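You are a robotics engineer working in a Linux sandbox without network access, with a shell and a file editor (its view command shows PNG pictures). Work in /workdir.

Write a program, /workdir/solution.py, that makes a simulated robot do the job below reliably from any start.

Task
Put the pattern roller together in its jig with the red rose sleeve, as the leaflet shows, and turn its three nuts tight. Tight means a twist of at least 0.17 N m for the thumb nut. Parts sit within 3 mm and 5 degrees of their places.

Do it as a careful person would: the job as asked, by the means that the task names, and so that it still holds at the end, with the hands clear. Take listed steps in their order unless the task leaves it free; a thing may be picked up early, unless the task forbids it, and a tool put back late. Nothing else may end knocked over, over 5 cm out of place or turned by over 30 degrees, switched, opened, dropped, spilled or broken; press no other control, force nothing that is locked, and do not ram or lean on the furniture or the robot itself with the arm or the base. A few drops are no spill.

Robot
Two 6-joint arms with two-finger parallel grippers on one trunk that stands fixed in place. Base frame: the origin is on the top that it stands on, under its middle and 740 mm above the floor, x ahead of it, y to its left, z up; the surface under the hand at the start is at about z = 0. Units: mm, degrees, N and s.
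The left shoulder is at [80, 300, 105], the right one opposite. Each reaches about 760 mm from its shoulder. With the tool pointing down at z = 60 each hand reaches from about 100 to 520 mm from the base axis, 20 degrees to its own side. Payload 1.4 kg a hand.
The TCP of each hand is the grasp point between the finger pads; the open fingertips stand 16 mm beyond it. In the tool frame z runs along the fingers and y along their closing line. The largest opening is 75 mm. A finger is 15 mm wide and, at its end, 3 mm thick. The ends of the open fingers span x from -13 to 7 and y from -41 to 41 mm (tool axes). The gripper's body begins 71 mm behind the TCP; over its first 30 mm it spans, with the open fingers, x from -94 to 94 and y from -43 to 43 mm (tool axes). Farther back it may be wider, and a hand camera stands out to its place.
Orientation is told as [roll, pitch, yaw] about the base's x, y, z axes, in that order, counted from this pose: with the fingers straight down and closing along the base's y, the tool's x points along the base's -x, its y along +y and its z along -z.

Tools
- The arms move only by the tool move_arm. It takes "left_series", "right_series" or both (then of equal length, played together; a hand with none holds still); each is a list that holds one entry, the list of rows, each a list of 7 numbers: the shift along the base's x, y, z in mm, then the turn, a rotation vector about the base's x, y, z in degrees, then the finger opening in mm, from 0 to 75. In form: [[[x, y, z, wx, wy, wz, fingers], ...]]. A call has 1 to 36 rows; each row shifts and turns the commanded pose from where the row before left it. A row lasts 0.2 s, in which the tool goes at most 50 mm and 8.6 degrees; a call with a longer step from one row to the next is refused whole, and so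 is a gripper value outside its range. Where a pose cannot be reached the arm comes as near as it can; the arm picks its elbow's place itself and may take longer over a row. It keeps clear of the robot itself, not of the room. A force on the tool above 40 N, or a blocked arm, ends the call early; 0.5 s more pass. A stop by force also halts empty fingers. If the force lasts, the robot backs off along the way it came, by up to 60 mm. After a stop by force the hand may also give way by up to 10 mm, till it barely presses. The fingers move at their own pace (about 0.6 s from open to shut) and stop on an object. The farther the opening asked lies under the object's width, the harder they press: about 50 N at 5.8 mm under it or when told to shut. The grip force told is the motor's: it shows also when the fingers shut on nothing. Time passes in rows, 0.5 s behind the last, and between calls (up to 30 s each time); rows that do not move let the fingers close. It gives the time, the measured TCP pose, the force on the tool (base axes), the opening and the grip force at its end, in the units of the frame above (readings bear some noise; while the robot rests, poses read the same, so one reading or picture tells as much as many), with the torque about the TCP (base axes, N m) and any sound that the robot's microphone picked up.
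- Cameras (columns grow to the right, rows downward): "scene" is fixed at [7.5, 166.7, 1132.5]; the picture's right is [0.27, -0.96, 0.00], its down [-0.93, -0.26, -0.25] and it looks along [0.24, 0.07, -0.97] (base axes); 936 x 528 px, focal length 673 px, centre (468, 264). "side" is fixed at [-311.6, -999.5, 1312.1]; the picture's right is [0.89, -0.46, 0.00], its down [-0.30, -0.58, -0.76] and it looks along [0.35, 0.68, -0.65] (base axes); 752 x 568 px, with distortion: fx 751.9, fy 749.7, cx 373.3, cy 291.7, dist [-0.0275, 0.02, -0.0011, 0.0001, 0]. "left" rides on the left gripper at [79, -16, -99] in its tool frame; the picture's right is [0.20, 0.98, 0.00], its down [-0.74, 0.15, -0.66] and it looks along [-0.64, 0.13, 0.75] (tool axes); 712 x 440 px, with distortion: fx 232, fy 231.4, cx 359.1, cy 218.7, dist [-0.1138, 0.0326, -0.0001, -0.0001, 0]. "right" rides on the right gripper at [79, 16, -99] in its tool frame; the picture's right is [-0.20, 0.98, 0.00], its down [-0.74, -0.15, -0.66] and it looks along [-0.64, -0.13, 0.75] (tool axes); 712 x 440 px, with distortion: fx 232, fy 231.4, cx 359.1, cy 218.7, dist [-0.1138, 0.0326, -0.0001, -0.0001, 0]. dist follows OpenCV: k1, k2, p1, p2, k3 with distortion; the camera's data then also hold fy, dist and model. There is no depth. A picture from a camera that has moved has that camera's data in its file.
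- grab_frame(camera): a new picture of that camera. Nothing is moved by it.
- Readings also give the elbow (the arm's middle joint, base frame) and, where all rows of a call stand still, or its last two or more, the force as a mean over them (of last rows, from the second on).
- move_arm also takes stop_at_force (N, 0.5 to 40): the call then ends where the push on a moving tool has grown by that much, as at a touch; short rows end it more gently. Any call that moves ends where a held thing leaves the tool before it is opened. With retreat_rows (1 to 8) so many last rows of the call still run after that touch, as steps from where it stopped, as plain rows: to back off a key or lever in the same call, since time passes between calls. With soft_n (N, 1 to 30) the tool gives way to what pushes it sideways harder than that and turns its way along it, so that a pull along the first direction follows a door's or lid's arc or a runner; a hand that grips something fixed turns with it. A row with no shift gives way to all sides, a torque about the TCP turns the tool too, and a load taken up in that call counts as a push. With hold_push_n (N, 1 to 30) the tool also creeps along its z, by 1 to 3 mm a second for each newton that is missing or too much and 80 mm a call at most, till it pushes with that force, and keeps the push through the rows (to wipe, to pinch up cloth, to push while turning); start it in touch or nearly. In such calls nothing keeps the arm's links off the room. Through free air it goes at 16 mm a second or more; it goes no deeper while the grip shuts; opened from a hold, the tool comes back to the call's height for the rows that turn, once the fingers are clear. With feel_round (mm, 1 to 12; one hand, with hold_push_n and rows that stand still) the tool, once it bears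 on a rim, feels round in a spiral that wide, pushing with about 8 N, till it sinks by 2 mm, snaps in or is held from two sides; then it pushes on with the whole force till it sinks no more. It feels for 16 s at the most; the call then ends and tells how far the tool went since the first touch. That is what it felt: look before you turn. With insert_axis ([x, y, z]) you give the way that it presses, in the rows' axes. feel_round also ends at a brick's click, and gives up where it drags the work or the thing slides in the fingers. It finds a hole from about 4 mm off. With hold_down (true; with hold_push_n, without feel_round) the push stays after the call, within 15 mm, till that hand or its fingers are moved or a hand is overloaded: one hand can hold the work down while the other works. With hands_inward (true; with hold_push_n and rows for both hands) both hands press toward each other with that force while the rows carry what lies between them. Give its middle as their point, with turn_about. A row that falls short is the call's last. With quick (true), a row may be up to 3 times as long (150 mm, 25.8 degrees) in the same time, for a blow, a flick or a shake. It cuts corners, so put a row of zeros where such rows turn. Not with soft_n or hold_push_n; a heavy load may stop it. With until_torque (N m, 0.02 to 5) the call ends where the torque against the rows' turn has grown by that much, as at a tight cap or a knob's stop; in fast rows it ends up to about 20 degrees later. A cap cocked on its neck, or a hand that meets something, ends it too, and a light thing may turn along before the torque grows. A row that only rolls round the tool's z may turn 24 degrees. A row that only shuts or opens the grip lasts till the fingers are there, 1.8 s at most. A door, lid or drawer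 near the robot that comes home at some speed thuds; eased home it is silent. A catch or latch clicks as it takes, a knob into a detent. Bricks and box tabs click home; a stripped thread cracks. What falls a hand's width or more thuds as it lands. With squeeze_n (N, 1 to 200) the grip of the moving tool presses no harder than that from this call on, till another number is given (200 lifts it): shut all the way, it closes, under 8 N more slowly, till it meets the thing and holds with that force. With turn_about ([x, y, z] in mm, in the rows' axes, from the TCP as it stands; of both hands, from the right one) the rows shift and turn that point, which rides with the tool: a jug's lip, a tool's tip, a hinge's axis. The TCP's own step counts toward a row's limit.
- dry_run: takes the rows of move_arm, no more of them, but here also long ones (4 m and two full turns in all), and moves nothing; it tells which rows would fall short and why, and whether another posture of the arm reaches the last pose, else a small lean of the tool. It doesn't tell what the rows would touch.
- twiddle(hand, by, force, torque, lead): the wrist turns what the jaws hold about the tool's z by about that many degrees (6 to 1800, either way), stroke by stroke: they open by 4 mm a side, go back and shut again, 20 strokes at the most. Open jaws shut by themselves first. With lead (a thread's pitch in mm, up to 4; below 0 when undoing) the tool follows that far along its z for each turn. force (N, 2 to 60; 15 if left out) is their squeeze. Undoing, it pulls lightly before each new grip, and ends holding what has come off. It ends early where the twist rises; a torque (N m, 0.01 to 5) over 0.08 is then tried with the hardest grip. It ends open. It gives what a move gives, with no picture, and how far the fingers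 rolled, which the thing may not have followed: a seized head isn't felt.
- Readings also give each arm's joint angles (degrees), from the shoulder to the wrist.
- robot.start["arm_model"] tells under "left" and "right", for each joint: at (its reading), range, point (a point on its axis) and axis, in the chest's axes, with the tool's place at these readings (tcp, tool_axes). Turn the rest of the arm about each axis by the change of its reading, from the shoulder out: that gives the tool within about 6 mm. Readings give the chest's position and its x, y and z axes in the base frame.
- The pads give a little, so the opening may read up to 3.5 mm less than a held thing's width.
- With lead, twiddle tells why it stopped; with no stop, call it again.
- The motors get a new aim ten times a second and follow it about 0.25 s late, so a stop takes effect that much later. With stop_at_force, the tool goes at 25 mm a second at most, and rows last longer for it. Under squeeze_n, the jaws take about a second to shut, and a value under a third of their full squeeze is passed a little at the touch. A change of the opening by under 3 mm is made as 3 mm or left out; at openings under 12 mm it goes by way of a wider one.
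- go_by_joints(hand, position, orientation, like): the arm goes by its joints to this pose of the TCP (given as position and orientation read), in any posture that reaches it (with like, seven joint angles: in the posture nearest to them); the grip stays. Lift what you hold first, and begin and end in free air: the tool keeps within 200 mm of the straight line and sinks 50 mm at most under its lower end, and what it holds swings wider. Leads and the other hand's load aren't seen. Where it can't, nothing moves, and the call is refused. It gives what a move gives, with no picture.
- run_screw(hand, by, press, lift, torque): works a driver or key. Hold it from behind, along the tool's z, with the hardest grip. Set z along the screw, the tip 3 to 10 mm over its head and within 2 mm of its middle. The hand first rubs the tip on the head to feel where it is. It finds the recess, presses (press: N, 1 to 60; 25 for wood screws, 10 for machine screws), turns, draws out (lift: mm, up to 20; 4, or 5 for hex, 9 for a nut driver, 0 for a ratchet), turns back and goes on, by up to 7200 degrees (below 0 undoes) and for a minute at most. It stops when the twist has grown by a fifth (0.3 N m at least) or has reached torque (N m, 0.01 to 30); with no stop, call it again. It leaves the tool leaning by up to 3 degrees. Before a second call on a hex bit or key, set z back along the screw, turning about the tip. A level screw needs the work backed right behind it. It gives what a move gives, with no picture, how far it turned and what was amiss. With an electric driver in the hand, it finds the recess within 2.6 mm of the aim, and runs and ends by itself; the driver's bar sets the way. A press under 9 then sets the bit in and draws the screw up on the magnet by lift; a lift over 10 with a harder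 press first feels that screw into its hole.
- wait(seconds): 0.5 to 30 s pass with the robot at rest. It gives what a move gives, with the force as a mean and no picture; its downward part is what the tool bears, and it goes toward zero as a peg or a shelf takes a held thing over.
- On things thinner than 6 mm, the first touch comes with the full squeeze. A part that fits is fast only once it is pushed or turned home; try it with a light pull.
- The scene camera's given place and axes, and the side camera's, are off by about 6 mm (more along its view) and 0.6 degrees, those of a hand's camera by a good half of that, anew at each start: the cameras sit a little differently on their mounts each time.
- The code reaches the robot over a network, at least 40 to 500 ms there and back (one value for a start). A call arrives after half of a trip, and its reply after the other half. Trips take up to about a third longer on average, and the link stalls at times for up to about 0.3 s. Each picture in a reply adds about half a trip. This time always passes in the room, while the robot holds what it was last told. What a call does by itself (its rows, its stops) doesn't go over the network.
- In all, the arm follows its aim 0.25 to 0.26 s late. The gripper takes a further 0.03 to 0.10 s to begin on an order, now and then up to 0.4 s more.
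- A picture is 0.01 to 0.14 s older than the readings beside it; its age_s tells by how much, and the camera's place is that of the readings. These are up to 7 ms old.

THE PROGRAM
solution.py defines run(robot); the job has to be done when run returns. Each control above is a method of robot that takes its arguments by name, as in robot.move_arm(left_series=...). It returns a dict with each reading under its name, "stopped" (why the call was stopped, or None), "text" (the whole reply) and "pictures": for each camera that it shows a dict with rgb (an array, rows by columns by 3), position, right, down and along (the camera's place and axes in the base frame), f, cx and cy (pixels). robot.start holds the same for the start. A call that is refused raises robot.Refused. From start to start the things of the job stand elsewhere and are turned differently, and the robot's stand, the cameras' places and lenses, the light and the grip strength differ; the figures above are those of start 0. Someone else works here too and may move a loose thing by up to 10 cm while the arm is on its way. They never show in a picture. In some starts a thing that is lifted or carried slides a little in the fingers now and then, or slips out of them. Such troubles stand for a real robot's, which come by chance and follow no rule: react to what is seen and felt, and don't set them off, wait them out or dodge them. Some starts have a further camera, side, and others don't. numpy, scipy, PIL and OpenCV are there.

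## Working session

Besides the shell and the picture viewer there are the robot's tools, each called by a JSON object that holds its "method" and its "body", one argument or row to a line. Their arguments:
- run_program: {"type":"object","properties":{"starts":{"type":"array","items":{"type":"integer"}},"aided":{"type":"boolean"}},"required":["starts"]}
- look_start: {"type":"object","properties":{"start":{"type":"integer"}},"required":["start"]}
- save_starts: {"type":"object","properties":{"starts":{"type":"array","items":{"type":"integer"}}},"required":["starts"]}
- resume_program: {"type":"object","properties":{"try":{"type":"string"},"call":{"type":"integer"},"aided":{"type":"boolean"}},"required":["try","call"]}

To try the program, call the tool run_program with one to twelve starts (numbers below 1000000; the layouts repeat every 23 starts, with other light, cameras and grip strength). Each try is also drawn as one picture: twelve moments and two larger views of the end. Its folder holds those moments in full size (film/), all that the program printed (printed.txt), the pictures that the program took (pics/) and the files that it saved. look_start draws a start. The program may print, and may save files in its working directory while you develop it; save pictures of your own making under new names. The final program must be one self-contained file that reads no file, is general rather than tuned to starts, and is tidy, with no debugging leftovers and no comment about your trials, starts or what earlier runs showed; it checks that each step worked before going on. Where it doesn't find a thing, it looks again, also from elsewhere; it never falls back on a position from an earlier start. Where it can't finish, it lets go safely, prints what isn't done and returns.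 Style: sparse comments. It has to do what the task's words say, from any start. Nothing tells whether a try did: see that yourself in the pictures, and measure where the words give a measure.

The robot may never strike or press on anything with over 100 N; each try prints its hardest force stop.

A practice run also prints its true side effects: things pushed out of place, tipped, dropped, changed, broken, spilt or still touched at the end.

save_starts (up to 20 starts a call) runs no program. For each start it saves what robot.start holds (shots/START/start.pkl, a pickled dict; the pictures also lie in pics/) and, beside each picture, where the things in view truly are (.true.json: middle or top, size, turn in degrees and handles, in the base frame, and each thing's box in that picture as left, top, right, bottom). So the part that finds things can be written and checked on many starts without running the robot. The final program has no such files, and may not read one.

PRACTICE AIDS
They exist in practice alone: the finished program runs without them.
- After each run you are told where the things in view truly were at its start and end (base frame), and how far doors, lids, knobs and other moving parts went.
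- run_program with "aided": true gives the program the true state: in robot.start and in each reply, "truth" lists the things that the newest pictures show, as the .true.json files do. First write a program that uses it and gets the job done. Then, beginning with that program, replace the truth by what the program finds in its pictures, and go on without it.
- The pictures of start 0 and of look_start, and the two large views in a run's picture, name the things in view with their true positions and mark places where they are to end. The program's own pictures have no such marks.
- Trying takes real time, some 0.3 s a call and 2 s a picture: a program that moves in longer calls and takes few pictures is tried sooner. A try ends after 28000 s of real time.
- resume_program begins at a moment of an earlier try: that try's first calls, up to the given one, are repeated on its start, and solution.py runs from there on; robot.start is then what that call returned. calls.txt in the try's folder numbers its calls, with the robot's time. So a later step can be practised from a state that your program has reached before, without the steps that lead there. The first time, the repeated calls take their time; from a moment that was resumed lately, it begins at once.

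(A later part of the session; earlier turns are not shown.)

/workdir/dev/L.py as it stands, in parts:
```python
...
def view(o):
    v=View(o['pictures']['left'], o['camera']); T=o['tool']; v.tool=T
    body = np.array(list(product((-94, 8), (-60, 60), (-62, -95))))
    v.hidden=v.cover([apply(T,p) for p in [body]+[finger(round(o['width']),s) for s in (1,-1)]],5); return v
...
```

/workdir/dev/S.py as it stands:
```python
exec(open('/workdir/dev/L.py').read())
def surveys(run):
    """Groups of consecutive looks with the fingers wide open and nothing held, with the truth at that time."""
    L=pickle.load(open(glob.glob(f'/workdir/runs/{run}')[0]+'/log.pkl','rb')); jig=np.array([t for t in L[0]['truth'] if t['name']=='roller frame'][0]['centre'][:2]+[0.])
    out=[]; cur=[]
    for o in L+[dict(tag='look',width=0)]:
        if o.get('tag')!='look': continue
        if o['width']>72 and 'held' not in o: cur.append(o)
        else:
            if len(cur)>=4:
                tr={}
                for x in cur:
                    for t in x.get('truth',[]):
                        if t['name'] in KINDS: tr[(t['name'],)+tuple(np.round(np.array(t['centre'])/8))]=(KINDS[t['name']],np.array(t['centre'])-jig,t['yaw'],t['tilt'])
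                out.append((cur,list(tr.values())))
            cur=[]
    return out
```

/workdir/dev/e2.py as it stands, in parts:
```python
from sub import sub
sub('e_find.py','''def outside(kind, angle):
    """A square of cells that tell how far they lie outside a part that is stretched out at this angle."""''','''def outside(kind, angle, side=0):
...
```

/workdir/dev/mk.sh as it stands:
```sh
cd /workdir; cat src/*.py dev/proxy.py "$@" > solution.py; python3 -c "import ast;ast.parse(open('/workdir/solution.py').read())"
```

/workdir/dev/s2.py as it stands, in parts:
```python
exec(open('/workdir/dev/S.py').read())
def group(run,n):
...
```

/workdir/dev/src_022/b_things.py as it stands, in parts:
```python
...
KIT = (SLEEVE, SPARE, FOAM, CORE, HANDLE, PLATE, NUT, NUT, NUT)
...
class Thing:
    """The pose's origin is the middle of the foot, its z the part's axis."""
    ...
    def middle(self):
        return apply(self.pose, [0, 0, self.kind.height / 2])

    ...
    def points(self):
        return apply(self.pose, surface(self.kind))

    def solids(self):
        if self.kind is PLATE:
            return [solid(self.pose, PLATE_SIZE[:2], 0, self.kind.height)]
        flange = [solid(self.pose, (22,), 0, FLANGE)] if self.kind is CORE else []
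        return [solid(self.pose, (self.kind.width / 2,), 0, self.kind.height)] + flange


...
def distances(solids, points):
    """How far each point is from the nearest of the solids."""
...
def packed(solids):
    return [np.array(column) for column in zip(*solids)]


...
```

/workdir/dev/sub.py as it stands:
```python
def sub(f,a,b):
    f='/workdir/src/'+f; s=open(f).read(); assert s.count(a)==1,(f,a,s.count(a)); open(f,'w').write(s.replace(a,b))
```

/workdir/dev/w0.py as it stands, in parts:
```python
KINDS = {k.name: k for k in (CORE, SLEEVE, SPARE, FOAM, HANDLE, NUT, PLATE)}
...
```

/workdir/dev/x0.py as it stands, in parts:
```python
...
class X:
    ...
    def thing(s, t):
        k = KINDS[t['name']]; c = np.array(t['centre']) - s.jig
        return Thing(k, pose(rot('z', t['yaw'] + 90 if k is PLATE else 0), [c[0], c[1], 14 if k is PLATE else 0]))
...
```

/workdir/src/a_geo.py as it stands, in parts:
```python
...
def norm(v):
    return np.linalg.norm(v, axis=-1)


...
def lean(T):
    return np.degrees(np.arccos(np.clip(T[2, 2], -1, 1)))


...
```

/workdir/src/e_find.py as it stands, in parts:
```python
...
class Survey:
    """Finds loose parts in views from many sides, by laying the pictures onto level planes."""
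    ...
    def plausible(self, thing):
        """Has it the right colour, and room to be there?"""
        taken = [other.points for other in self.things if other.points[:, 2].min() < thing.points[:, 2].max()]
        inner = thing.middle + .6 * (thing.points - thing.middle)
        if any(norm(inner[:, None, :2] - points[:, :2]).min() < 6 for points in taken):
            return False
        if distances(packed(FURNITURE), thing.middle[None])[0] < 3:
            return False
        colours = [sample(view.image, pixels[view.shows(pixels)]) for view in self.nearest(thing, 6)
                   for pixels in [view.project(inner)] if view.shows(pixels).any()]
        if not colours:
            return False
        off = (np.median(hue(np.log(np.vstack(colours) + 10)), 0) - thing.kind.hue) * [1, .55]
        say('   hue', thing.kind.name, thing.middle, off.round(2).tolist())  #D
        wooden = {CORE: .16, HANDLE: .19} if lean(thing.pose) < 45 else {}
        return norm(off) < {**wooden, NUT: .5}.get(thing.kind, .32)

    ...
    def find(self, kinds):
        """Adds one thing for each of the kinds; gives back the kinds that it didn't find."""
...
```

View /workdir/pics/t.png

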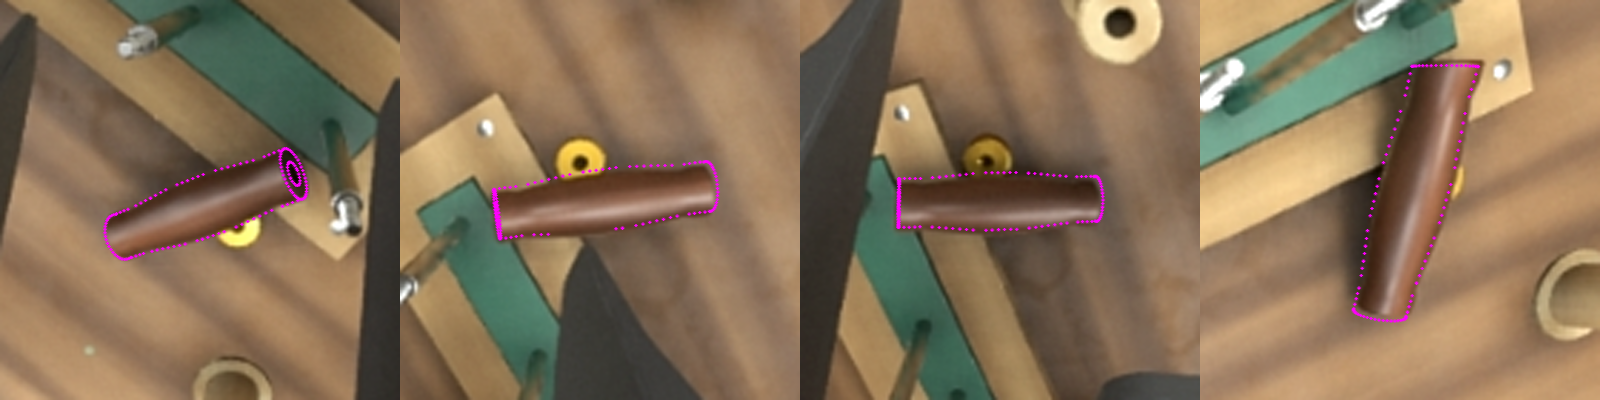

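```bash
cd /workdir/dev; python3 - <<'E'
from sub import sub
sub('e_find.py','''        taken = [other.points for other in self.things if other.points[:, 2].min() < thing.points[:, 2].max()]
        inner = thing.middle + .6 * (thing.points - thing.middle)
        if any(norm(inner[:, None, :2] - points[:, :2]).min() < 6 for points in taken):
            return False
''','''        inner = thing.middle + .6 * (thing.points - thing.middle)
        if any(distances(packed(other.solids()), inner).min() < 1 for other in self.things):
            return False
''')
E
cat > s5.py <<'E'
exec(open('/workdir/dev/S.py').read())
say=lambda *a:None
import time
runs=sorted(glob.glob('/workdir/runs/02[12]_*'))[int(sys.argv[1])::2]
for r in runs:
    run=r.split('/')[-1]
    try: SS=surveys(run)
    except Exception as e: print(run,'skip',e); continue
    for G,truth in SS[:3]:
        G=[o for o in G if [p.tobytes() for _,p,_ in o['things']]==[p.tobytes() for _,p,_ in G[0]['things']]][:22]
        t=time.time(); S=Survey([view(o) for o in G],[Thing(KINDS[k],P,m) for k,P,m in G[0]['things']],[]); kinds=list(KIT)
        for th in S.things: kinds.remove(th.kind)
        miss=S.find(kinds); bad=[]
        for th in S.things:
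            d=[norm(th.middle-c) for k,c,_,_ in truth if k is th.kind]
            if not d or min(d)>8: bad.append((th.kind.name,th.middle.round().tolist(),round(lean(th.pose)),'noT' if not d else round(min(d))))
        print(run,G[0]['n'],len(G),'miss',[k.name for k in miss],'bad',bad,round(time.time()-t),flush=True)
E
(timeout 400 python3 s5.py 0 > /tmp/s5a.txt 2>&1 &); timeout 400 python3 s5.py 1 > /tmp/s5b.txt 2>&1; sleep 5; cat /tmp/s5a.txt /tmp/s5b.txt | cut -c1-250
```

```text
021_start48 4 18 miss [] bad [] 9
021_start53 4 18 miss [] bad [] 6
021_start53 70 8 miss [] bad [] 8
021_start57 4 16 miss [] bad [] 6
021_start62 4 17 miss [] bad [] 6
021_start67 4 17 miss [] bad [] 6
022_start101 4 17 miss [] bad [] 7
022_start101 49 8 miss [] bad [] 5
022_start101 89 8 miss [] bad [] 5
022_start104 4 17 miss [] bad [] 6
022_start104 48 8 miss [] bad [] 5
022_start104 83 8 miss [] bad [] 5
022_start109 4 17 miss [] bad [] 6
022_start109 57 8 miss [] bad [] 5
022_start109 120 8 miss [] bad [('ribbed sleeve', [70.0, 270.0, 46.0], 0, 'noT'), ('foam roller', [105.0, 162.0, 50.0], 0, 'noT'), ('wooden core', [-80.0, 40.0, 49.0], 0, 'noT'), ('wooden handle', [-87.0, -141.0, 51.0], 0, 'noT'), ('side plate', [129
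022_start93 4 18 miss [] bad [] 6
022_start93 65 8 miss [] bad [] 5
022_start93 135 8 miss [] bad [('rose sleeve', [-91.0, 92.0, 46.0], 0, 'noT'), ('ribbed sleeve', [70.0, 269.0, 47.0], 0, 'noT'), ('foam roller', [117.0, 84.0, 51.0], 0, 'noT'), ('wooden handle', [-110.0, 8.0, 51.0], 0, 'noT'), ('side plate', [117.0, 
022_start96 4 18 miss [] bad [] 7
022_start96 69 8 miss [] bad [] 6
021_start51 4 18 miss [] bad [] 7
021_start54 4 17 miss [] bad [] 6
021_start59 4 18 miss [] bad [] 7
021_start65 4 17 miss [] bad [] 6
021_start68 4 18 miss [] bad [] 7
022_start102 4 17 miss [] bad [] 6
022_start102 60 8 miss [] bad [] 5
022_start102 125 8 miss [] bad [('rose sleeve', [-78.0, 149.0, 46.0], 0, 'noT'), ('ribbed sleeve', [70.0, 268.0, 47.0], 0, 'noT'), ('foam roller', [-171.0, 320.0, 50.0], 0, 'noT'), ('wooden core', [-153.0, -128.0, 50.0], 0, 'noT'), ('side plate', [11
022_start106 4 18 miss [] bad [] 6
022_start106 57 8 miss [] bad [] 5
022_start106 120 8 miss [] bad [] 5
022_start92 4 18 miss [] bad [] 7
022_start92 63 8 miss [] bad [] 5
022_start92 124 8 miss [] bad [('rose sleeve', [-192.0, 256.0, 47.0], 0, 'noT'), ('ribbed sleeve', [70.0, 271.0, 48.0], 0, 'noT'), ('foam roller', [-78.0, 281.0, 50.0], 0, 'noT'), ('wooden core', [116.0, 104.0, 49.0], 0, 'noT'), ('wooden handle', [63
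022_start95 4 18 miss [] bad [] 5
022_start95 114 8 miss [] bad [] 5
022_start95 172 8 miss [] bad [('wooden handle', [23.0, 255.0, 14.0], 90, 8)] 8
022_start98 4 17 miss [] bad [] 7
022_start98 56 12 miss ['thumb nut'] bad [] 7
022_start98 179 12 miss ['thumb nut'] bad [] 6
```

```bash
cd /workdir; sh dev/mk.sh dev/w0.py; cd /tmp/fk; timeout 300 python3 /workdir/dev/fake.py 0 90 2>&1 | tail -5; tail -12 out.txt | cut -c1-200; cat /workdir/dev/fake.py | head -50; cd /workdir; timeout 100 python3 dev/mc.py 1 60 2>&1 | tail -8
```

```text
Stopped: can't find the jig.
Not done: wooden core on the frame, rose sleeve on the frame, foam roller on the frame, wooden handle on the frame, side plate on the frame, thumb nut on the frame, thumb nut on the frame, thumb nut on the frame, thumb nut tight, thumb nut tight, thumb nut tight.
 jig [206. 438.  17.] 85 0.17 [215.1 439.6  -8.3]
 jig [174. 462.  17.] 63 0.11 [167.  457.1  -2.6]
 jig [176. 484.  17.] 57 0.1 [173.3 481.8   0.5]
 jig [296. 372.  17.] 111 0.18 [296.9 368.9   1.6]
 jig [312. 408.  17.] 126 0.2 [305.2 402.7  -7.5]
 jig [446. 274.  17.] 85 0.13 [452.9 258.1   4.6]
 jig [446. 246.  17.] 92 0.14 [460.1 230.5   6.7]
 jig [318. 496.  17.] 35 0.06 [320.6 498.8   1.9]
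 jig [198. 494.  17.] 68 0.12 [207.3 494.8  -2.6]
 jig [196. 448.  17.] 41 0.12 [195.7 437.1  -3.7]
 jig [140. 504.  17.] 49 0.1 [145.  502.5  -3.6]
END ['wooden core on the frame', 'rose sleeve on the frame', 'foam roller on the frame', 'wooden handle on the frame', 'side plate on the frame', 'thumb nut on the frame', 'thumb nut on the frame', 't
"""Kinematic stand-in for the robot (no pictures worth anything), to catch bugs and endless loops offline."""
import pickle, sys, json, numpy as np, faulthandler
sys.path.insert(0, '/workdir/dev')
from truth import truth
from scipy.spatial.transform import Rotation as R
class Fake:
    class Refused(Exception): pass
    def __init__(s, n):
        s.start = pickle.load(open(f'/workdir/shots/{n}/start.pkl', 'rb')); s.start['truth'] = s.truth = truth(n); s.start['text'] = ''; s.start.setdefault('stopped', None)
        s.p = np.array(s.start['left_position']); s.R = R.from_euler('xyz', s.start['left_orientation'], degrees=True); s.w = 75; s.t = 0
        pic = s.start['pictures']['left']; s.m = {k: s.R.inv().apply(pic[k] - (s.p if k == 'position' else 0)) for k in ('position', 'right', 'down', 'along')}
    def move_arm(s, left_series, **kw):
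        assert 1 <= len(left_series[0]) <= 36
        for r in left_series[0]:
            assert np.linalg.norm(r[:3]) <= 50 and np.linalg.norm(r[3:6]) <= 8.6
            s.p = s.p + r[:3]; s.R = R.from_rotvec(r[3:6], degrees=True) * s.R; s.w = max(r[6], 30); s.t += .2
        return dict(s.start, left_position=s.p, left_orientation=s.R.as_euler('xyz', degrees=True), left_grip_width=s.w, time=s.t, pictures={})
    def dry_run(s, **kw): return dict(text="")
    def grab_frame(s, camera):
        pic = dict(s.start['pictures'][camera])
        if camera == 'left': pic.update({k: s.R.apply(v) + (s.p if k == 'position' else 0) for k, v in s.m.items()})
        return dict(pictures={camera: pic}, truth=s.truth)
if __name__ == '__main__':
    faulthandler.dump_traceback_later(int(sys.argv[2]), exit=True)
    g = {'__name__': 'solution'}; import types; m = types.ModuleType('solution'); sys.modules['solution'] = m
    exec(compile(open('/workdir/solution.py').read(), 'solution.py', 'exec'), m.__dict__); m.run(Fake(int(sys.argv[1])))
L4 k1 sleeve [ 27 168  25] tip90 r397 a-161 ok sl:t-72h83:2 P90[-70 250]:23 sl:t-60h61:8 P0[-70 250]:7 sl:t20h81:8 cpu1
L15 k3 handle [-99 129  15] tip90 r244 a118 ok ha:t-60h61:7 P0[-195  175]:40 ha:t20h64:8 cpu0
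L14 k0 core [-73 259  19] tip90 r407 a66 ok co:t108h47:8 P94[-220  150]:40 co:t60h61:8 P0[-220  175]:28 co:t20h86:8 cpu1
L1 k5 nut [-101  -97   12] tip90 r171 a-146 ok nu:t-70h13:8 P90[-70 225]:23 nu:t-45h18:8 P10[-195  175]:16 nu:t0h19:8 cpu1
L0 k2 roller [-124  234   24] tip90 r318 a-160 ok ro:t-60h61:8 P0[-195  175]:40 ro:t32h86:8 cpu1
L2 k7 nut [137 -28   7] tip0 r408 a-10 ok nu:t0h19:8 cpu0
L18 k2 roller [ -7 180  24] tip90 r381 a-120 ok ro:t108h77:8 P90[-195  175]:54 ro:t-60h61:8 P0[-195  175]:40 ro:t26h86:8 cpu1
L4 k5 nut [  10 -265    7] tip180 r321 a-122 ok nu:t-135h-4:6 P100[-195  125]:22 nu:t-45h18:8 P10[-195  125]:16 nu:t0h19:8 cpu1
```

{"method": "run_program", "body": {
  "starts": [117,120,131,137,122,128,136,118,126,130],
  "aided": true
}}

```text
start 117: the program ran to its end; ended at 887 s after 569 calls; force stops 0; side effects: none; picture: runs/023_start117/film.png
truly, at the start (base frame, mm): wooden core middle [347.0, 583.0, 50.0], turned 4.0 degrees; rose sleeve middle [223.0, 530.0, 48.0], turned -150.0 degrees; foam roller middle [425.0, 527.0, 50.0], turned 133.0 degrees; wooden handle middle [219.0, 130.0, 14.0], turned -19.0 degrees; side plate middle [422.0, 259.0, 18.0], turned -75.0 degrees; thumb nut middle [110.0, 369.0, 7.0], turned 150.0 degrees; thumb nut middle [225.0, 272.0, 7.0], turned -122.0 degrees; thumb nut middle [448.0, 441.0, 7.0], turned 18.0 degrees; door leaflet middle [614.0, -290.0, 133.0], turned -90.0 degrees; roller frame middle [325.0, 400.0, 74.0], turned -90.0 degrees; long beading strip middle [345.0, -68.0, 8.0], turned 0.0 degrees; ribbed sleeve middle [395.0, 670.0, 48.0], turned 0.0 degrees; knob holder middle [435.0, -575.0, 13.0], turned -90.0 degrees; long beading strip middle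 [345.0, -20.0, 8.0], turned 2.0 degrees; cork block middle [285.0, -575.0, 20.0], turned 2.0 degrees; corner rose middle [385.0, 38.0, 10.0], turned -94.0 degrees
truly, at the end (base frame, mm): wooden core middle [324.0, 466.0, 67.0], turned -2.0 degrees; rose sleeve middle [323.0, 465.0, 69.0], turned -165.0 degrees; foam roller middle [325.0, 415.0, 67.0], turned 152.0 degrees; wooden handle middle [325.0, 333.0, 68.0], turned -95.0 degrees; side plate middle [325.0, 400.0, 123.0], turned -90.0 degrees; thumb nut middle [110.0, 369.0, 7.0], turned 150.0 degrees; thumb nut middle [324.0, 466.0, 140.0], turned -153.0 degrees; thumb nut middle [324.0, 416.0, 140.0], turned 55.0 degrees; door leaflet middle [614.0, -290.0, 133.0], turned -90.0 degrees; roller frame middle [324.0, 399.0, 74.0], turned -90.0 degrees; ribbed sleeve middle [395.0, 670.0, 48.0], turned 0.0 degrees; long beading strip middle [345.0, -68.0, 8.0], turned 0.0 degrees; knob holder middle [435.0, -575.0, 13.0], turned -90.0 degrees; long beading strip middle [345.0, -20.0, 8.0], turned 2.0 degrees; roller leaflet middle [614.0, 400.0, 133.0], turned -90.0 degrees; cork block middle [285.0, -575.0, 20.0], turned 2.0 degrees
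Stopped: no way to grip the thumb nut.
Not done: thumb nut on the frame, thumb nut tight, thumb nut tight, thumb nut tight.

start 120: the program ran to its end; ended at 922 s after 562 calls; force stops 0; side effects: none; picture: runs/023_start120/film.png
truly, at the start (base frame, mm): wooden core middle [406.0, 444.0, 50.0], turned -35.0 degrees; rose sleeve middle [149.0, 758.0, 48.0], turned -1.0 degrees; foam roller middle [99.0, 498.0, 50.0], turned 49.0 degrees; wooden handle middle [46.0, 168.0, 51.0], turned 115.0 degrees; side plate middle [420.0, 218.0, 18.0], turned -123.0 degrees; thumb nut middle [318.0, 191.0, 7.0], turned 129.0 degrees; thumb nut middle [467.0, 385.0, 7.0], turned 1.0 degrees; thumb nut middle [421.0, 363.0, 7.0], turned 30.0 degrees; plate rest middle [420.0, 218.0, 7.0], turned -123.0 degrees; roller frame middle [325.0, 400.0, 74.0], turned -90.0 degrees; door leaflet middle [614.0, -290.0, 133.0], turned -90.0 degrees; corner rose middle [385.0, 100.0, 10.0], turned -87.0 degrees; roller leaflet middle [614.0, 400.0, 133.0], turned -90.0 degrees; corner rose middle [450.0, 100.0, 10.0], turned -92.0 degrees; short beading strip middle [275.0, 95.0, 8.0], turned -91.0 degrees; long beading strip middle [345.0, -68.0, 8.0], turned 0.0 degrees
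truly, at the end (base frame, mm): wooden core middle [325.0, 467.0, 67.0], turned -27.0 degrees; rose sleeve middle [325.0, 467.0, 69.0], turned -56.0 degrees; foam roller middle [325.0, 416.0, 67.0], turned 44.0 degrees; wooden handle middle [325.0, 334.0, 68.0], turned -155.0 degrees; side plate middle [325.0, 400.0, 123.0], turned -91.0 degrees; thumb nut middle [326.0, 467.0, 134.0], turned 115.0 degrees; thumb nut middle [324.0, 333.0, 134.0], turned -105.0 degrees; thumb nut middle [325.0, 417.0, 134.0], turned -2.0 degrees; roller frame middle [325.0, 400.0, 74.0], turned -91.0 degrees; door leaflet middle [614.0, -290.0, 133.0], turned -90.0 degrees; ribbed sleeve middle [395.0, 670.0, 48.0], turned 0.0 degrees; long beading strip middle [345.0, -68.0, 8.0], turned 0.0 degrees; knob holder middle [435.0, -575.0, 13.0], turned -90.0 degrees; long beading strip middle [345.0, -20.0, 8.0], turned 2.0 degrees; roller leaflet middle [614.0, 400.0, 133.0], turned -90.0 degrees; cork block middle [285.0, -575.0, 20.0], turned 2.0 degrees
The roller is together and its nuts are tight.

start 131: the program ran to its end; ended at 1291 s after 818 calls; force stops 0; side effects: none; picture: runs/023_start131/film.png
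truly, at the start (base frame, mm): wooden core middle [251.0, 550.0, 50.0], turned 39.0 degrees; rose sleeve middle [408.0, 619.0, 48.0], turned -179.0 degrees; foam roller middle [194.0, 376.0, 50.0], turned 9.0 degrees; wooden handle middle [435.0, 474.0, 51.0], turned 0.0 degrees; side plate middle [451.0, 308.0, 18.0], turned -81.0 degrees; thumb nut middle [285.0, 288.0, 7.0], turned 77.0 degrees; thumb nut middle [272.0, 218.0, 7.0], turned -11.0 degrees; thumb nut middle [263.0, 349.0, 7.0], turned -57.0 degrees; roller frame middle [325.0, 450.0, 74.0], turned -90.0 degrees; door leaflet middle [614.0, -240.0, 133.0], turned -90.0 degrees; knob holder middle [435.0, -525.0, 13.0], turned -90.0 degrees; cork block middle [285.0, -525.0, 20.0], turned 2.0 degrees; long beading strip middle [345.0, -18.0, 8.0], turned 0.0 degrees; ribbed sleeve middle [395.0, 720.0, 48.0], turned 0.0 degrees; leaf backplate middle [435.0, -605.0, 6.0], turned -94.0 degrees; long beading strip middle [345.0, 30.0, 8.0], turned 2.0 degrees
truly, at the end (base frame, mm): wooden core middle [326.0, 517.0, 67.0], turned 28.0 degrees; rose sleeve middle [326.0, 517.0, 69.0], turned -170.0 degrees; foam roller middle [325.0, 467.0, 67.0], turned 39.0 degrees; wooden handle middle [324.0, 384.0, 68.0], turned -15.0 degrees; side plate middle [325.0, 451.0, 123.0], turned -90.0 degrees; thumb nut middle [326.0, 518.0, 134.0], turned 9.0 degrees; thumb nut middle [325.0, 467.0, 134.0], turned -36.0 degrees; thumb nut middle [324.0, 384.0, 134.0], turned 16.0 degrees; door leaflet middle [614.0, -240.0, 133.0], turned -90.0 degrees; roller frame middle [325.0, 451.0, 74.0], turned -90.0 degrees; knob holder middle [435.0, -525.0, 13.0], turned -90.0 degrees; cork block middle [285.0, -525.0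, 20.0], turned 2.0 degrees; roller leaflet middle [603.0, 460.0, 133.0], turned -90.0 degrees; plate rest middle [451.0, 308.0, 7.0], turned -81.0 degrees; long beading strip middle [345.0, -18.0, 8.0], turned 0.0 degrees; leaf backplate middle [435.0, -605.0, 6.0], turned -94.0 degrees
The roller is together and its nuts are tight.

start 137: the program ran to its end; ended at 845 s after 664 calls; force stops 0; side effects: roller nut on the floor; picture: runs/023_start137/film.png
truly, at the start (base frame, mm): wooden core middle [292.0, 631.0, 50.0], turned 177.0 degrees; rose sleeve middle [179.0, 421.0, 48.0], turned -1.0 degrees; foam roller middle [222.0, 597.0, 50.0], turned 106.0 degrees; wooden handle middle [197.0, 308.0, 51.0], turned 89.0 degrees; side plate middle [443.0, 338.0, 18.0], turned -92.0 degrees; thumb nut middle [254.0, 449.0, 7.0], turned 92.0 degrees; thumb nut middle [269.0, 138.0, 7.0], turned -72.0 degrees; thumb nut middle [262.0, 319.0, 7.0], turned -31.0 degrees; plate rest middle [443.0, 338.0, 7.0], turned -92.0 degrees; roller frame middle [325.0, 400.0, 74.0], turned -90.0 degrees; door leaflet middle [614.0, -290.0, 133.0], turned -90.0 degrees; corner rose middle [385.0, 100.0, 10.0], turned -87.0 degrees; roller leaflet middle [595.0, 428.0, 133.0], turned -91.0 degrees; corner rose middle [450.0, 100.0, 10.0], turned -92.0 degrees; long beading strip middle [345.0, -68.0, 8.0], turned 0.0 degrees; short beading strip middle [275.0, 95.0, 8.0], turned -91.0 degrees
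truly, at the end (base frame, mm): wooden core middle [324.0, 466.0, 67.0], turned 153.0 degrees; rose sleeve middle [325.0, 466.0, 69.0], turned -26.0 degrees; foam roller middle [325.0, 415.0, 67.0], turned 115.0 degrees; wooden handle middle [325.0, 332.0, 68.0], turned 70.0 degrees; side plate middle [325.0, 399.0, 123.0], turned -90.0 degrees; thumb nut middle [-2677.0, -673.0, -728.0], turned -161.0 degrees; thumb nut middle [325.0, 466.0, 140.0], turned 88.0 degrees; thumb nut middle [332.0, 382.0, 134.0], turned -11.0 degrees; door leaflet middle [614.0, -290.0, 133.0], turned -90.0 degrees; long beading strip middle [345.0, -68.0, 8.0], turned 0.0 degrees; short beading strip middle [275.0, 95.0, 8.0], turned -91.0 degrees; corner rose middle [385.0, 100.0, 10.0], turned -87.0 degrees; short beading strip middle [275.0, 40.0, 8.0], turned -88.0 degrees; knob holder middle [435.0, -575.0, 13.0], turned -90.0 degrees; corner rose middle [385.0, 38.0, 10.0], turned -94.0 degrees; long beading strip middle [345.0, -20.0, 8.0], turned 2.0 degrees
Stopped: can't find the thumb nut.
Not done: thumb nut on the frame, thumb nut on the frame, thumb nut tight, thumb nut tight, thumb nut tight.

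start 122: the program ran to its end; ended at 2161 s after 1358 calls; force stops 0; side effects: none; picture: runs/023_start122/film.png
truly, at the start (base frame, mm): wooden core middle [114.0, 571.0, 50.0], turned 91.0 degrees; rose sleeve middle [136.0, 737.0, 48.0], turned 123.0 degrees; foam roller middle [200.0, 433.0, 50.0], turned -146.0 degrees; wooden handle middle [224.0, 227.0, 51.0], turned 95.0 degrees; side plate middle [365.0, 272.0, 18.0], turned -75.0 degrees; thumb nut middle [403.0, 459.0, 7.0], turned 171.0 degrees; thumb nut middle [85.0, 483.0, 7.0], turned 89.0 degrees; thumb nut middle [139.0, 286.0, 7.0], turned -161.0 degrees; plate rest middle [365.0, 272.0, 7.0], turned -75.0 degrees; door leaflet middle [564.0, -240.0, 133.0], turned -90.0 degrees; corner rose middle [400.0, 150.0, 10.0], turned -92.0 degrees; corner rose middle [335.0, 150.0, 10.0], turned -87.0 degrees; roller frame middle [275.0, 450.0, 74.0], turned -90.0 degrees; corner rose middle [400.0, 88.0, 10.0], turned -85.0 degrees; roller leaflet middle [552.0, 486.0, 133.0], turned -93.0 degrees; corner rose middle [335.0, 88.0, 10.0], turned -94.0 degrees
truly, at the end (base frame, mm): wooden core middle [276.0, 517.0, 67.0], turned 56.0 degrees; rose sleeve middle [277.0, 517.0, 69.0], turned 164.0 degrees; foam roller middle [275.0, 466.0, 67.0], turned -158.0 degrees; wooden handle middle [274.0, 383.0, 68.0], turned 124.0 degrees; side plate middle [275.0, 450.0, 123.0], turned -91.0 degrees; thumb nut middle [274.0, 384.0, 134.0], turned -105.0 degrees; thumb nut middle [276.0, 518.0, 134.0], turned 37.0 degrees; thumb nut middle [275.0, 467.0, 134.0], turned -163.0 degrees; roller frame middle [275.0, 451.0, 74.0], turned -91.0 degrees; door leaflet middle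 [564.0, -240.0, 133.0], turned -90.0 degrees; plate rest middle [365.0, 272.0, 7.0], turned -75.0 degrees; knob holder middle [385.0, -525.0, 13.0], turned -90.0 degrees; cork block middle [235.0, -525.0, 20.0], turned 2.0 degrees; roller leaflet middle [552.0, 486.0, 133.0], turned -93.0 degrees; long beading strip middle [295.0, -18.0, 8.0], turned 0.0 degrees; corner rose middle [335.0, 150.0, 10.0], turned -87.0 degrees
The roller is together and its nuts are tight.

start 128: the program ran to its end; ended at 1124 s after 718 calls; force stops 0; side effects: none; picture: runs/023_start128/film.png
truly, at the start (base frame, mm): wooden core middle [281.0, 490.0, 50.0], turned 54.0 degrees; rose sleeve middle [239.0, 286.0, 48.0], turned -9.0 degrees; foam roller middle [317.0, 383.0, 50.0], turned -121.0 degrees; wooden handle middle [388.0, 208.0, 51.0], turned -80.0 degrees; side plate middle [443.0, 48.0, 18.0], turned -105.0 degrees; thumb nut middle [168.0, 349.0, 7.0], turned 159.0 degrees; thumb nut middle [152.0, 141.0, 7.0], turned 107.0 degrees; thumb nut middle [249.0, 175.0, 7.0], turned -67.0 degrees; long beading strip middle [345.0, -268.0, 8.0], turned 0.0 degrees; roller frame middle [325.0, 200.0, 74.0], turned -90.0 degrees; long beading strip middle [345.0, -220.0, 8.0], turned 2.0 degrees; corner rose middle [385.0, -162.0, 10.0], turned -94.0 degrees; ribbed sleeve middle [395.0, 470.0, 48.0], turned 0.0 degrees; corner rose middle [450.0, -162.0, 10.0], turned -85.0 degrees; roller leaflet middle [610.0, 215.0, 133.0], turned -89.0 degrees; short beading strip middle [275.0, -160.0, 8.0], turned -88.0 degrees
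truly, at the end (base frame, mm): wooden core middle [325.0, 268.0, 67.0], turned 10.0 degrees; rose sleeve middle [325.0, 267.0, 69.0], turned -79.0 degrees; foam roller middle [326.0, 217.0, 67.0], turned 150.0 degrees; wooden handle middle [325.0, 133.0, 68.0], turned -30.0 degrees; side plate middle [325.0, 201.0, 123.0], turned -91.0 degrees; thumb nut middle [325.0, 217.0, 134.0], turned 148.0 degrees; thumb nut middle [326.0, 268.0, 134.0], turned 137.0 degrees; thumb nut middle [324.0, 134.0, 134.0], turned -2.0 degrees; long beading strip middle [345.0, -268.0, 8.0], turned 0.0 degrees; long beading strip middle [345.0, -220.0, 8.0], turned 2.0 degrees; roller frame middle [325.0, 201.0, 74.0], turned -91.0 degrees; corner rose middle [385.0, -162.0, 10.0], turned -94.0 degrees; corner rose middle [450.0, -162.0, 10.0], turned -85.0 degrees; short beading strip middle [275.0, -160.0, 8.0], turned -88.0 degrees; corner rose middle [385.0, -100.0, 10.0], turned -87.0 degrees; corner rose middle [450.0, -100.0, 10.0], turned -92.0 degrees
The roller is together and its nuts are tight.

start 136: the program ran to its end; ended at 468 s after 382 calls; force stops 0; side effects: roller nut is still touched; picture: runs/023_start136/film.png
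truly, at the start (base frame, mm): wooden core middle [414.0, 371.0, 50.0], turned 35.0 degrees; rose sleeve middle [167.0, 288.0, 48.0], turned -155.0 degrees; foam roller middle [427.0, 244.0, 50.0], turned -20.0 degrees; wooden handle middle [154.0, 18.0, 51.0], turned 95.0 degrees; side plate middle [425.0, 94.0, 18.0], turned -69.0 degrees; thumb nut middle [295.0, 44.0, 7.0], turned -58.0 degrees; thumb nut middle [120.0, 101.0, 7.0], turned 50.0 degrees; thumb nut middle [225.0, 73.0, 7.0], turned 122.0 degrees; long beading strip middle [345.0, -268.0, 8.0], turned 0.0 degrees; long beading strip middle [345.0, -220.0, 8.0], turned 2.0 degrees; roller frame middle [325.0, 200.0, 74.0], turned -90.0 degrees; corner rose middle [385.0, -162.0, 10.0], turned -94.0 degrees; corner rose middle [450.0, -162.0, 10.0], turned -85.0 degrees; ribbed sleeve middle [395.0, 470.0, 48.0], turned 0.0 degrees; short beading strip middle [275.0, -160.0, 8.0], turned -88.0 degrees; corner rose middle [385.0, -100.0, 10.0], turned -87.0 degrees
truly, at the end (base frame, mm): wooden core middle [325.0, 267.0, 67.0], turned 20.0 degrees; rose sleeve middle [325.0, 267.0, 69.0], turned -140.0 degrees; foam roller middle [324.0, 217.0, 67.0], turned -47.0 degrees; wooden handle middle [325.0, 133.0, 68.0], turned 136.0 degrees; side plate middle [325.0, 201.0, 123.0], turned -90.0 degrees; thumb nut middle [325.0, 267.0, 140.0], turned -20.0 degrees; thumb nut middle [325.0, 216.0, 140.0], turned 111.0 degrees; thumb nut middle [150.0, 144.0, 42.0], turned -109.0 degrees; long beading strip middle [345.0, -268.0, 8.0], turned 0.0 degrees; long beading strip middle [345.0, -220.0, 8.0], turned 2.0 degrees; corner rose middle [385.0, -162.0, 10.0], turned -94.0 degrees; roller frame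 middle [325.0, 200.0, 74.0], turned -90.0 degrees; corner rose middle [450.0, -162.0, 10.0], turned -85.0 degrees; short beading strip middle [275.0, -160.0, 8.0], turned -88.0 degrees; corner rose middle [385.0, -100.0, 10.0], turned -87.0 degrees; corner rose middle [450.0, -100.0, 10.0], turned -92.0 degrees
Stopped: no room to put the thumb nut down.
Stopped: no room to put the thumb nut down.
Not done: thumb nut on the frame, thumb nut tight, thumb nut tight, thumb nut tight.

start 118: the program ran to its end; ended at 1082 s after 581 calls; force stops 0; side effects: none; picture: runs/023_start118/film.png
truly, at the start (base frame, mm): wooden core middle [93.0, 464.0, 50.0], turned -13.0 degrees; rose sleeve middle [243.0, 364.0, 48.0], turned 32.0 degrees; foam roller middle [99.0, 677.0, 50.0], turned -13.0 degrees; wooden handle middle [278.0, 529.0, 51.0], turned -81.0 degrees; side plate middle [424.0, 255.0, 18.0], turned -90.0 degrees; thumb nut middle [150.0, 280.0, 7.0], turned 141.0 degrees; thumb nut middle [307.0, 140.0, 7.0], turned 167.0 degrees; thumb nut middle [320.0, 202.0, 7.0], turned 166.0 degrees; plate rest middle [424.0, 255.0, 7.0], turned -90.0 degrees; roller frame middle [325.0, 400.0, 74.0], turned -90.0 degrees; door leaflet middle [614.0, -290.0, 133.0], turned -90.0 degrees; corner rose middle [385.0, 100.0, 10.0], turned -87.0 degrees; roller leaflet middle [598.0, 427.0, 133.0], turned -88.0 degrees; corner rose middle [450.0, 100.0, 10.0], turned -92.0 degrees; short beading strip middle [275.0, 95.0, 8.0], turned -91.0 degrees; long beading strip middle [345.0, -68.0, 8.0], turned 0.0 degrees
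truly, at the end (base frame, mm): wooden core middle [325.0, 467.0, 67.0], turned -73.0 degrees; rose sleeve middle [324.0, 467.0, 69.0], turned 42.0 degrees; foam roller middle [325.0, 417.0, 67.0], turned -32.0 degrees; wooden handle middle [324.0, 333.0, 68.0], turned -106.0 degrees; side plate middle [326.0, 401.0, 123.0], turned -91.0 degrees; thumb nut middle [324.0, 334.0, 134.0], turned 112.0 degrees; thumb nut middle [325.0, 417.0, 134.0], turned -133.0 degrees; thumb nut middle [326.0, 468.0, 134.0], turned -178.0 degrees; door leaflet middle [614.0, -290.0, 133.0], turned -90.0 degrees; roller frame middle [325.0, 401.0, 74.0], turned -91.0 degrees; long beading strip middle [345.0, -68.0, 8.0], turned 0.0 degrees; roller leaflet middle [598.0, 427.0, 133.0], turned -88.0 degrees; knob holder middle [435.0, -575.0, 13.0], turned -90.0 degrees; long beading strip middle [345.0, -20.0, 8.0], turned 2.0 degrees; plate rest middle [424.0, 255.0, 7.0], turned -90.0 degrees; cork block middle [285.0, -575.0, 20.0], turned 2.0 degrees
The roller is together and its nuts are tight.

start 126: the program ran to its end; ended at 950 s after 594 calls; force stops 0; side effects: none; picture: runs/023_start126/film.png
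truly, at the start (base frame, mm): wooden core middle [281.0, 348.0, 50.0], turned -92.0 degrees; rose sleeve middle [302.0, 461.0, 48.0], turned 166.0 degrees; foam roller middle [414.0, 383.0, 50.0], turned 83.0 degrees; wooden handle middle [232.0, 162.0, 51.0], turned -133.0 degrees; side plate middle [428.0, 183.0, 18.0], turned -82.0 degrees; thumb nut middle [259.0, 15.0, 7.0], turned 13.0 degrees; thumb nut middle [153.0, 155.0, 7.0], turned -141.0 degrees; thumb nut middle [377.0, 57.0, 7.0], turned -42.0 degrees; long beading strip middle [345.0, -268.0, 8.0], turned 0.0 degrees; long beading strip middle [345.0, -220.0, 8.0], turned 2.0 degrees; roller frame middle [325.0, 200.0, 74.0], turned -90.0 degrees; plate rest middle [428.0, 183.0, 7.0], turned -82.0 degrees; corner rose middle [385.0, -162.0, 10.0], turned -94.0 degrees; corner rose middle [450.0, -162.0, 10.0], turned -85.0 degrees; ribbed sleeve middle [395.0, 470.0, 48.0], turned 0.0 degrees; short beading strip middle [275.0, -160.0, 8.0], turned -88.0 degrees
truly, at the end (base frame, mm): wooden core middle [326.0, 268.0, 67.0], turned -104.0 degrees; rose sleeve middle [327.0, 268.0, 69.0], turned 79.0 degrees; foam roller middle [325.0, 217.0, 67.0], turned 7.0 degrees; wooden handle middle [325.0, 133.0, 68.0], turned -128.0 degrees; side plate middle [325.0, 201.0, 123.0], turned -91.0 degrees; thumb nut middle [325.0, 217.0, 134.0], turned 38.0 degrees; thumb nut middle [326.0, 268.0, 134.0], turned -107.0 degrees; thumb nut middle [324.0, 134.0, 134.0], turned -40.0 degrees; long beading strip middle [345.0, -268.0, 8.0], turned 0.0 degrees; long beading strip middle [345.0, -220.0, 8.0], turned 2.0 degrees; corner rose middle [385.0, -162.0, 10.0], turned -94.0 degrees; roller frame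 middle [325.0, 201.0, 74.0], turned -91.0 degrees; corner rose middle [450.0, -162.0, 10.0], turned -85.0 degrees; plate rest middle [428.0, 183.0, 7.0], turned -82.0 degrees; short beading strip middle [275.0, -160.0, 8.0], turned -88.0 degrees; corner rose middle [385.0, -100.0, 10.0], turned -87.0 degrees
The roller is together and its nuts are tight.

start 130: the program ran to its end; ended at 1104 s after 632 calls; force stops 0; side effects: none; picture: runs/023_start130/film.png
truly, at the start (base frame, mm): wooden core middle [384.0, 488.0, 50.0], turned 2.0 degrees; rose sleeve middle [267.0, 689.0, 48.0], turned -52.0 degrees; foam roller middle [409.0, 411.0, 50.0], turned 179.0 degrees; wooden handle middle [239.0, 455.0, 51.0], turned -152.0 degrees; side plate middle [436.0, 166.0, 18.0], turned -89.0 degrees; thumb nut middle [234.0, 258.0, 7.0], turned -36.0 degrees; thumb nut middle [295.0, 108.0, 7.0], turned 7.0 degrees; thumb nut middle [391.0, 313.0, 7.0], turned 36.0 degrees; roller frame middle [325.0, 350.0, 74.0], turned -90.0 degrees; plate rest middle [436.0, 166.0, 7.0], turned -89.0 degrees; door leaflet middle [614.0, -340.0, 133.0], turned -90.0 degrees; roller leaflet middle [614.0, 350.0, 133.0], turned -90.0 degrees; long beading strip middle [345.0, -118.0, 8.0], turned 0.0 degrees; long beading strip middle [345.0, -70.0, 8.0], turned 2.0 degrees; corner rose middle [385.0, 50.0, 10.0], turned -87.0 degrees; corner rose middle [450.0, 50.0, 10.0], turned -92.0 degrees
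truly, at the end (base frame, mm): wooden core middle [326.0, 416.0, 67.0], turned -13.0 degrees; rose sleeve middle [326.0, 416.0, 69.0], turned -100.0 degrees; foam roller middle [325.0, 365.0, 67.0], turned -140.0 degrees; wooden handle middle [325.0, 283.0, 68.0], turned 167.0 degrees; side plate middle [325.0, 349.0, 123.0], turned -90.0 degrees; thumb nut middle [324.0, 282.0, 134.0], turned -45.0 degrees; thumb nut middle [325.0, 366.0, 134.0], turned 96.0 degrees; thumb nut middle [326.0, 416.0, 134.0], turned 113.0 degrees; door leaflet middle [614.0, -340.0, 133.0], turned -90.0 degrees; plate rest middle [436.0, 166.0, 7.0], turned -89.0 degrees; roller frame middle [325.0, 349.0, 74.0], turned -90.0 degrees; long beading strip middle [345.0, -118.0, 8.0], turned 0.0 degrees; corner rose middle [385.0, 50.0, 10.0], turned -87.0 degrees; long beading strip middle [345.0, -70.0, 8.0], turned 2.0 degrees; corner rose middle [450.0, 50.0, 10.0], turned -92.0 degrees; short beading strip middle [275.0, 45.0, 8.0], turned -91.0 degrees
The roller is together and its nuts are tight.
```

```bash
cd /workdir; for d in runs/023_*; do echo "== $d"; grep -E "TROUBLE|END|blocked| park|^ tight|Error" $d/out.txt 2>/dev/null | cut -c1-190; done
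```

```text
== runs/023_start117
 park [-195.  225.    3.] 0 0 [-74.8 -22.7 151.8  -7.7  95.1   1.6]
TROUBLE the side plate is not in the fingers # 243 t 392.6 T[  96. -142.   18.] -77 0
TROUBLE no way to grip the thumb nut # 431 t 640.2 T[ -1.  16. 140.] 55 0
TROUBLE no way to grip the thumb nut # 450 t 675.7 T[ -1.  16. 140.] 55 0
TROUBLE no way to grip the thumb nut # 471 t 710.7 T[ -1.  16. 140.] 55 0
TROUBLE no way to grip the thumb nut # 490 t 744.0 T[ -1.  16. 140.] 55 0
TROUBLE no way to grip the thumb nut # 510 t 778.2 T[ -1.  16. 140.] 55 0
TROUBLE no way to grip the thumb nut # 529 t 812.6 T[ -1.  16. 140.] 55 0
TROUBLE no way to grip the thumb nut # 548 t 847.1 T[ -1.  16. 140.] 55 0
TROUBLE no way to grip the thumb nut # 567 t 880.4 T[ -1.  16. 140.] 55 0
END ['thumb nut on the frame', 'thumb nut tight', 'thumb nut tight', 'thumb nut tight'] 886.9 959
== runs/023_start118
 tight 0.0 T[  1.  68. 134.] -178 0 # 422 t 698.7
 tight 0.0 T[ -1. -66. 134.] 112 0 # 506 t 894.9
 tight 0.0 T[  0.  17. 134.] -133 0 # 579 t 1078.1
END [] 1082.1 1300
== runs/023_start120
 park [-95. 225.   3.] 0 0 [-64.5  -7.7 130.7   9.   85.5  -2.9]
 tight 0.0 T[  0.  16. 134.] -2 0 # 420 t 592.6
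 tight 0.0 T[ -1. -67. 134.] -105 0 # 491 t 753.8
 tight 0.0 T[  1.  67. 134.] 115 0 # 560 t 919.6
END [] 922.2 1192
== runs/023_start122
TROUBLE the arm was stopped on its way # 126 t 196.8 T[-204.  264.   26.] 59 90
 park [-170.  200.    3.] 0 0 [-80.   -4.8 124.8  23.7  89.9   1.2]
TROUBLE the foam roller is not in the fingers # 242 t 380.9 T[-85. -23.  50.] 178 0
TROUBLE the thumb nut is not seen in its place # 480 t 719.7 T[  0.  66. 140.] 55 0
TROUBLE no free way for the arm # 534 t 778.5 T[  0.  66. 140.] 55 0
TROUBLE no free way for the arm # 584 t 837.2 T[  0.  66. 140.] 55 0
 park [-195.  150.    3.] 0 0 [-82.2  31.7  90.   73.7  91.   -0.6]
TROUBLE no free way for the arm # 715 t 1012.0 T[  0.  16. 140.] -146 0
 park [-218.9  100.4    4.4] 0 10 [-64.   30.9 103.4  77.6 114.1 -36.2]
TROUBLE the arm was stopped on its way # 802 t 1140.3 T[  0.  16. 140.] -146 0
TROUBLE the thumb nut is not seen in its place # 859 t 1233.5 T[  0.  16. 140.] -146 0
 park [-201.9  150.    17.1] 90 100 [-100.4   16.1  113.3   63.5   48.2 -102.8]
TROUBLE the thumb nut is not in the fingers # 998 t 1383.8 T[  0.  16. 140.] -146 0
 park [-213.4   97.6   14.8] 90 90 [-96.    3.8 123.7  55.4  91.1  65.6]
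 park [-195.2  148.8    4.4] 0 10 [-84.5 -15.6 150.6   5.4  86.7  -1.9]
 tight 0.0 T[  0.  68. 134.] 37 0 # 1193 t 1762.1
 tight 0.0 T[  0.  16. 134.] -163 0 # 1271 t 1953.7
 tight 0.5 T[ -1. -66. 134.] -105 0 # 1356 t 2156.4
END [] 2160.7 2087
== runs/023_start126
TROUBLE the thumb nut is not in the fingers # 244 t 305.3 T[-172.  -45.    7.] -141 0
 tight 0.0 T[  1.  67. 134.] -107 0 # 452 t 620.8
 tight 0.0 T[  0.  17. 134.] 37 0 # 521 t 783.3
 tight 0.0 T[ -1. -66. 134.] -40 0 # 592 t 947.2
END [] 950.5 1286
== runs/023_start128
TROUBLE the arm was stopped on its way # 96 t 144.8 T[-88.  89.  48.] -11 0
TROUBLE no free way for the arm # 97 t 146.1 T[-88.  89.  48.] -11 0
TROUBLE the arm was stopped on its way # 230 t 326.0 T[ 94. -44.  20.] -62 98
 park [-170. -250.    3.] 0 0 [51.  41.7 91.1 72.7 34.7 53.2]
 tight 0.0 T[ -1. -66. 134.] -3 0 # 554 t 781.4
 tight 0.0 T[  0.  17. 134.] 148 0 # 632 t 948.4
 tight 0.0 T[  1.  68. 134.] 137 0 # 716 t 1121.6
END [] 1124.4 1404
== runs/023_start130
 park [-220.  225.    3.] 0 0 [-79.3  16.6 109.5  55.9  89.7   2.3]
TROUBLE the rose sleeve is not where it was # 99 t 173.2 T[-112.  320.   48.] -55 0
 tight 0.0 T[  1.  67. 134.] 113 0 # 465 t 741.0
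 tight 0.0 T[  0.  16. 134.] 96 0 # 543 t 915.5
 tight 0.0 T[ -1. -68. 134.] -45 0 # 630 t 1100.9
END [] 1104.1 1430
== runs/023_start131
 park [-195.  150.    3.] 0 0 [-77.5  -4.5 134.   21.4  89.5   5.7]
TROUBLE the arm was stopped on its way # 451 t 557.1 T[ -1.  16. 140.] -16 0
 park [-201.9  150.    17.1] 90 100 [-94.1  13.3 116.1  52.4  45.7 -91.6]
 park [-195.2  148.8    4.4] 0 10 [-77.  -14.  147.8   3.5  90.3   5.7]
 tight 0.0 T[  1.  68. 134.] 9 0 # 647 t 906.9
 tight 0.0 T[  0.  17. 134.] -36 0 # 737 t 1101.2
 tight 0.0 T[ -1. -66. 134.] 16 0 # 816 t 1287.1
END [] 1291.1 1559
== runs/023_start136
TROUBLE the thumb nut is not seen in its place # 291 t 368.4 T[  0.  67. 140.] -20 0
TROUBLE no room to put the thumb nut down # 375 t 466.0 T[  0.  16. 140.] 111 0
TROUBLE no room to put the thumb nut down # 376 t 466.0 T[  0.  16. 140.] 111 0
TROUBLE no room to put the thumb nut down # 377 t 466.0 T[  0.  16. 140.] 111 0
TROUBLE no room to put the thumb nut down # 378 t 466.0 T[  0.  16. 140.] 111 0
TROUBLE no room to put the thumb nut down # 379 t 466.0 T[  0.  16. 140.] 111 0
TROUBLE no room to put the thumb nut down # 380 t 466.0 T[  0.  16. 140.] 111 0
TROUBLE no room to put the thumb nut down # 381 t 466.0 T[  0.  16. 140.] 111 0
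TROUBLE no room to put the thumb nut down # 382 t 466.0 T[  0.  16. 140.] 111 0
END ['thumb nut on the frame', 'thumb nut tight', 'thumb nut tight', 'thumb nut tight'] 466.0 543
== runs/023_start137
 park [-220.2  148.8    4.4] 0 10 [-79.8 -20.  146.9  21.5  90.2  -2.2]
TROUBLE the thumb nut is not seen in its place # 405 t 497.1 T[  0.  66. 140.] 88 0
 park [-195.  200.    3.] 0 0 [-76.3 -11.2 142.9  12.4  91.8   1.1]
TROUBLE a pose is out of the arm's reach # 526 t 625.5 T[ -2.  15. 152.] -56 2
TROUBLE a pose is out of the arm's reach # 526 t 625.5 T[ -2.  15. 152.] -56 2
TROUBLE the thumb nut is not seen in its place # 552 t 649.4 T[  7. -18. 134.] -11 180
TROUBLE can't find the thumb nut # 579 t 698.3 T[  7. -18. 134.] -11 180
TROUBLE can't find the thumb nut # 606 t 748.6 T[  7. -18. 134.] -11 180
TROUBLE can't find the thumb nut # 635 t 793.3 T[  7. -18. 134.] -11 180
TROUBLE can't find the thumb nut # 662 t 841.1 T[  7. -18. 134.] -11 180
END ['thumb nut on the frame', 'thumb nut on the frame', 'thumb nut tight', 'thumb nut tight', 'thumb nut tight'] 845.1 939
```

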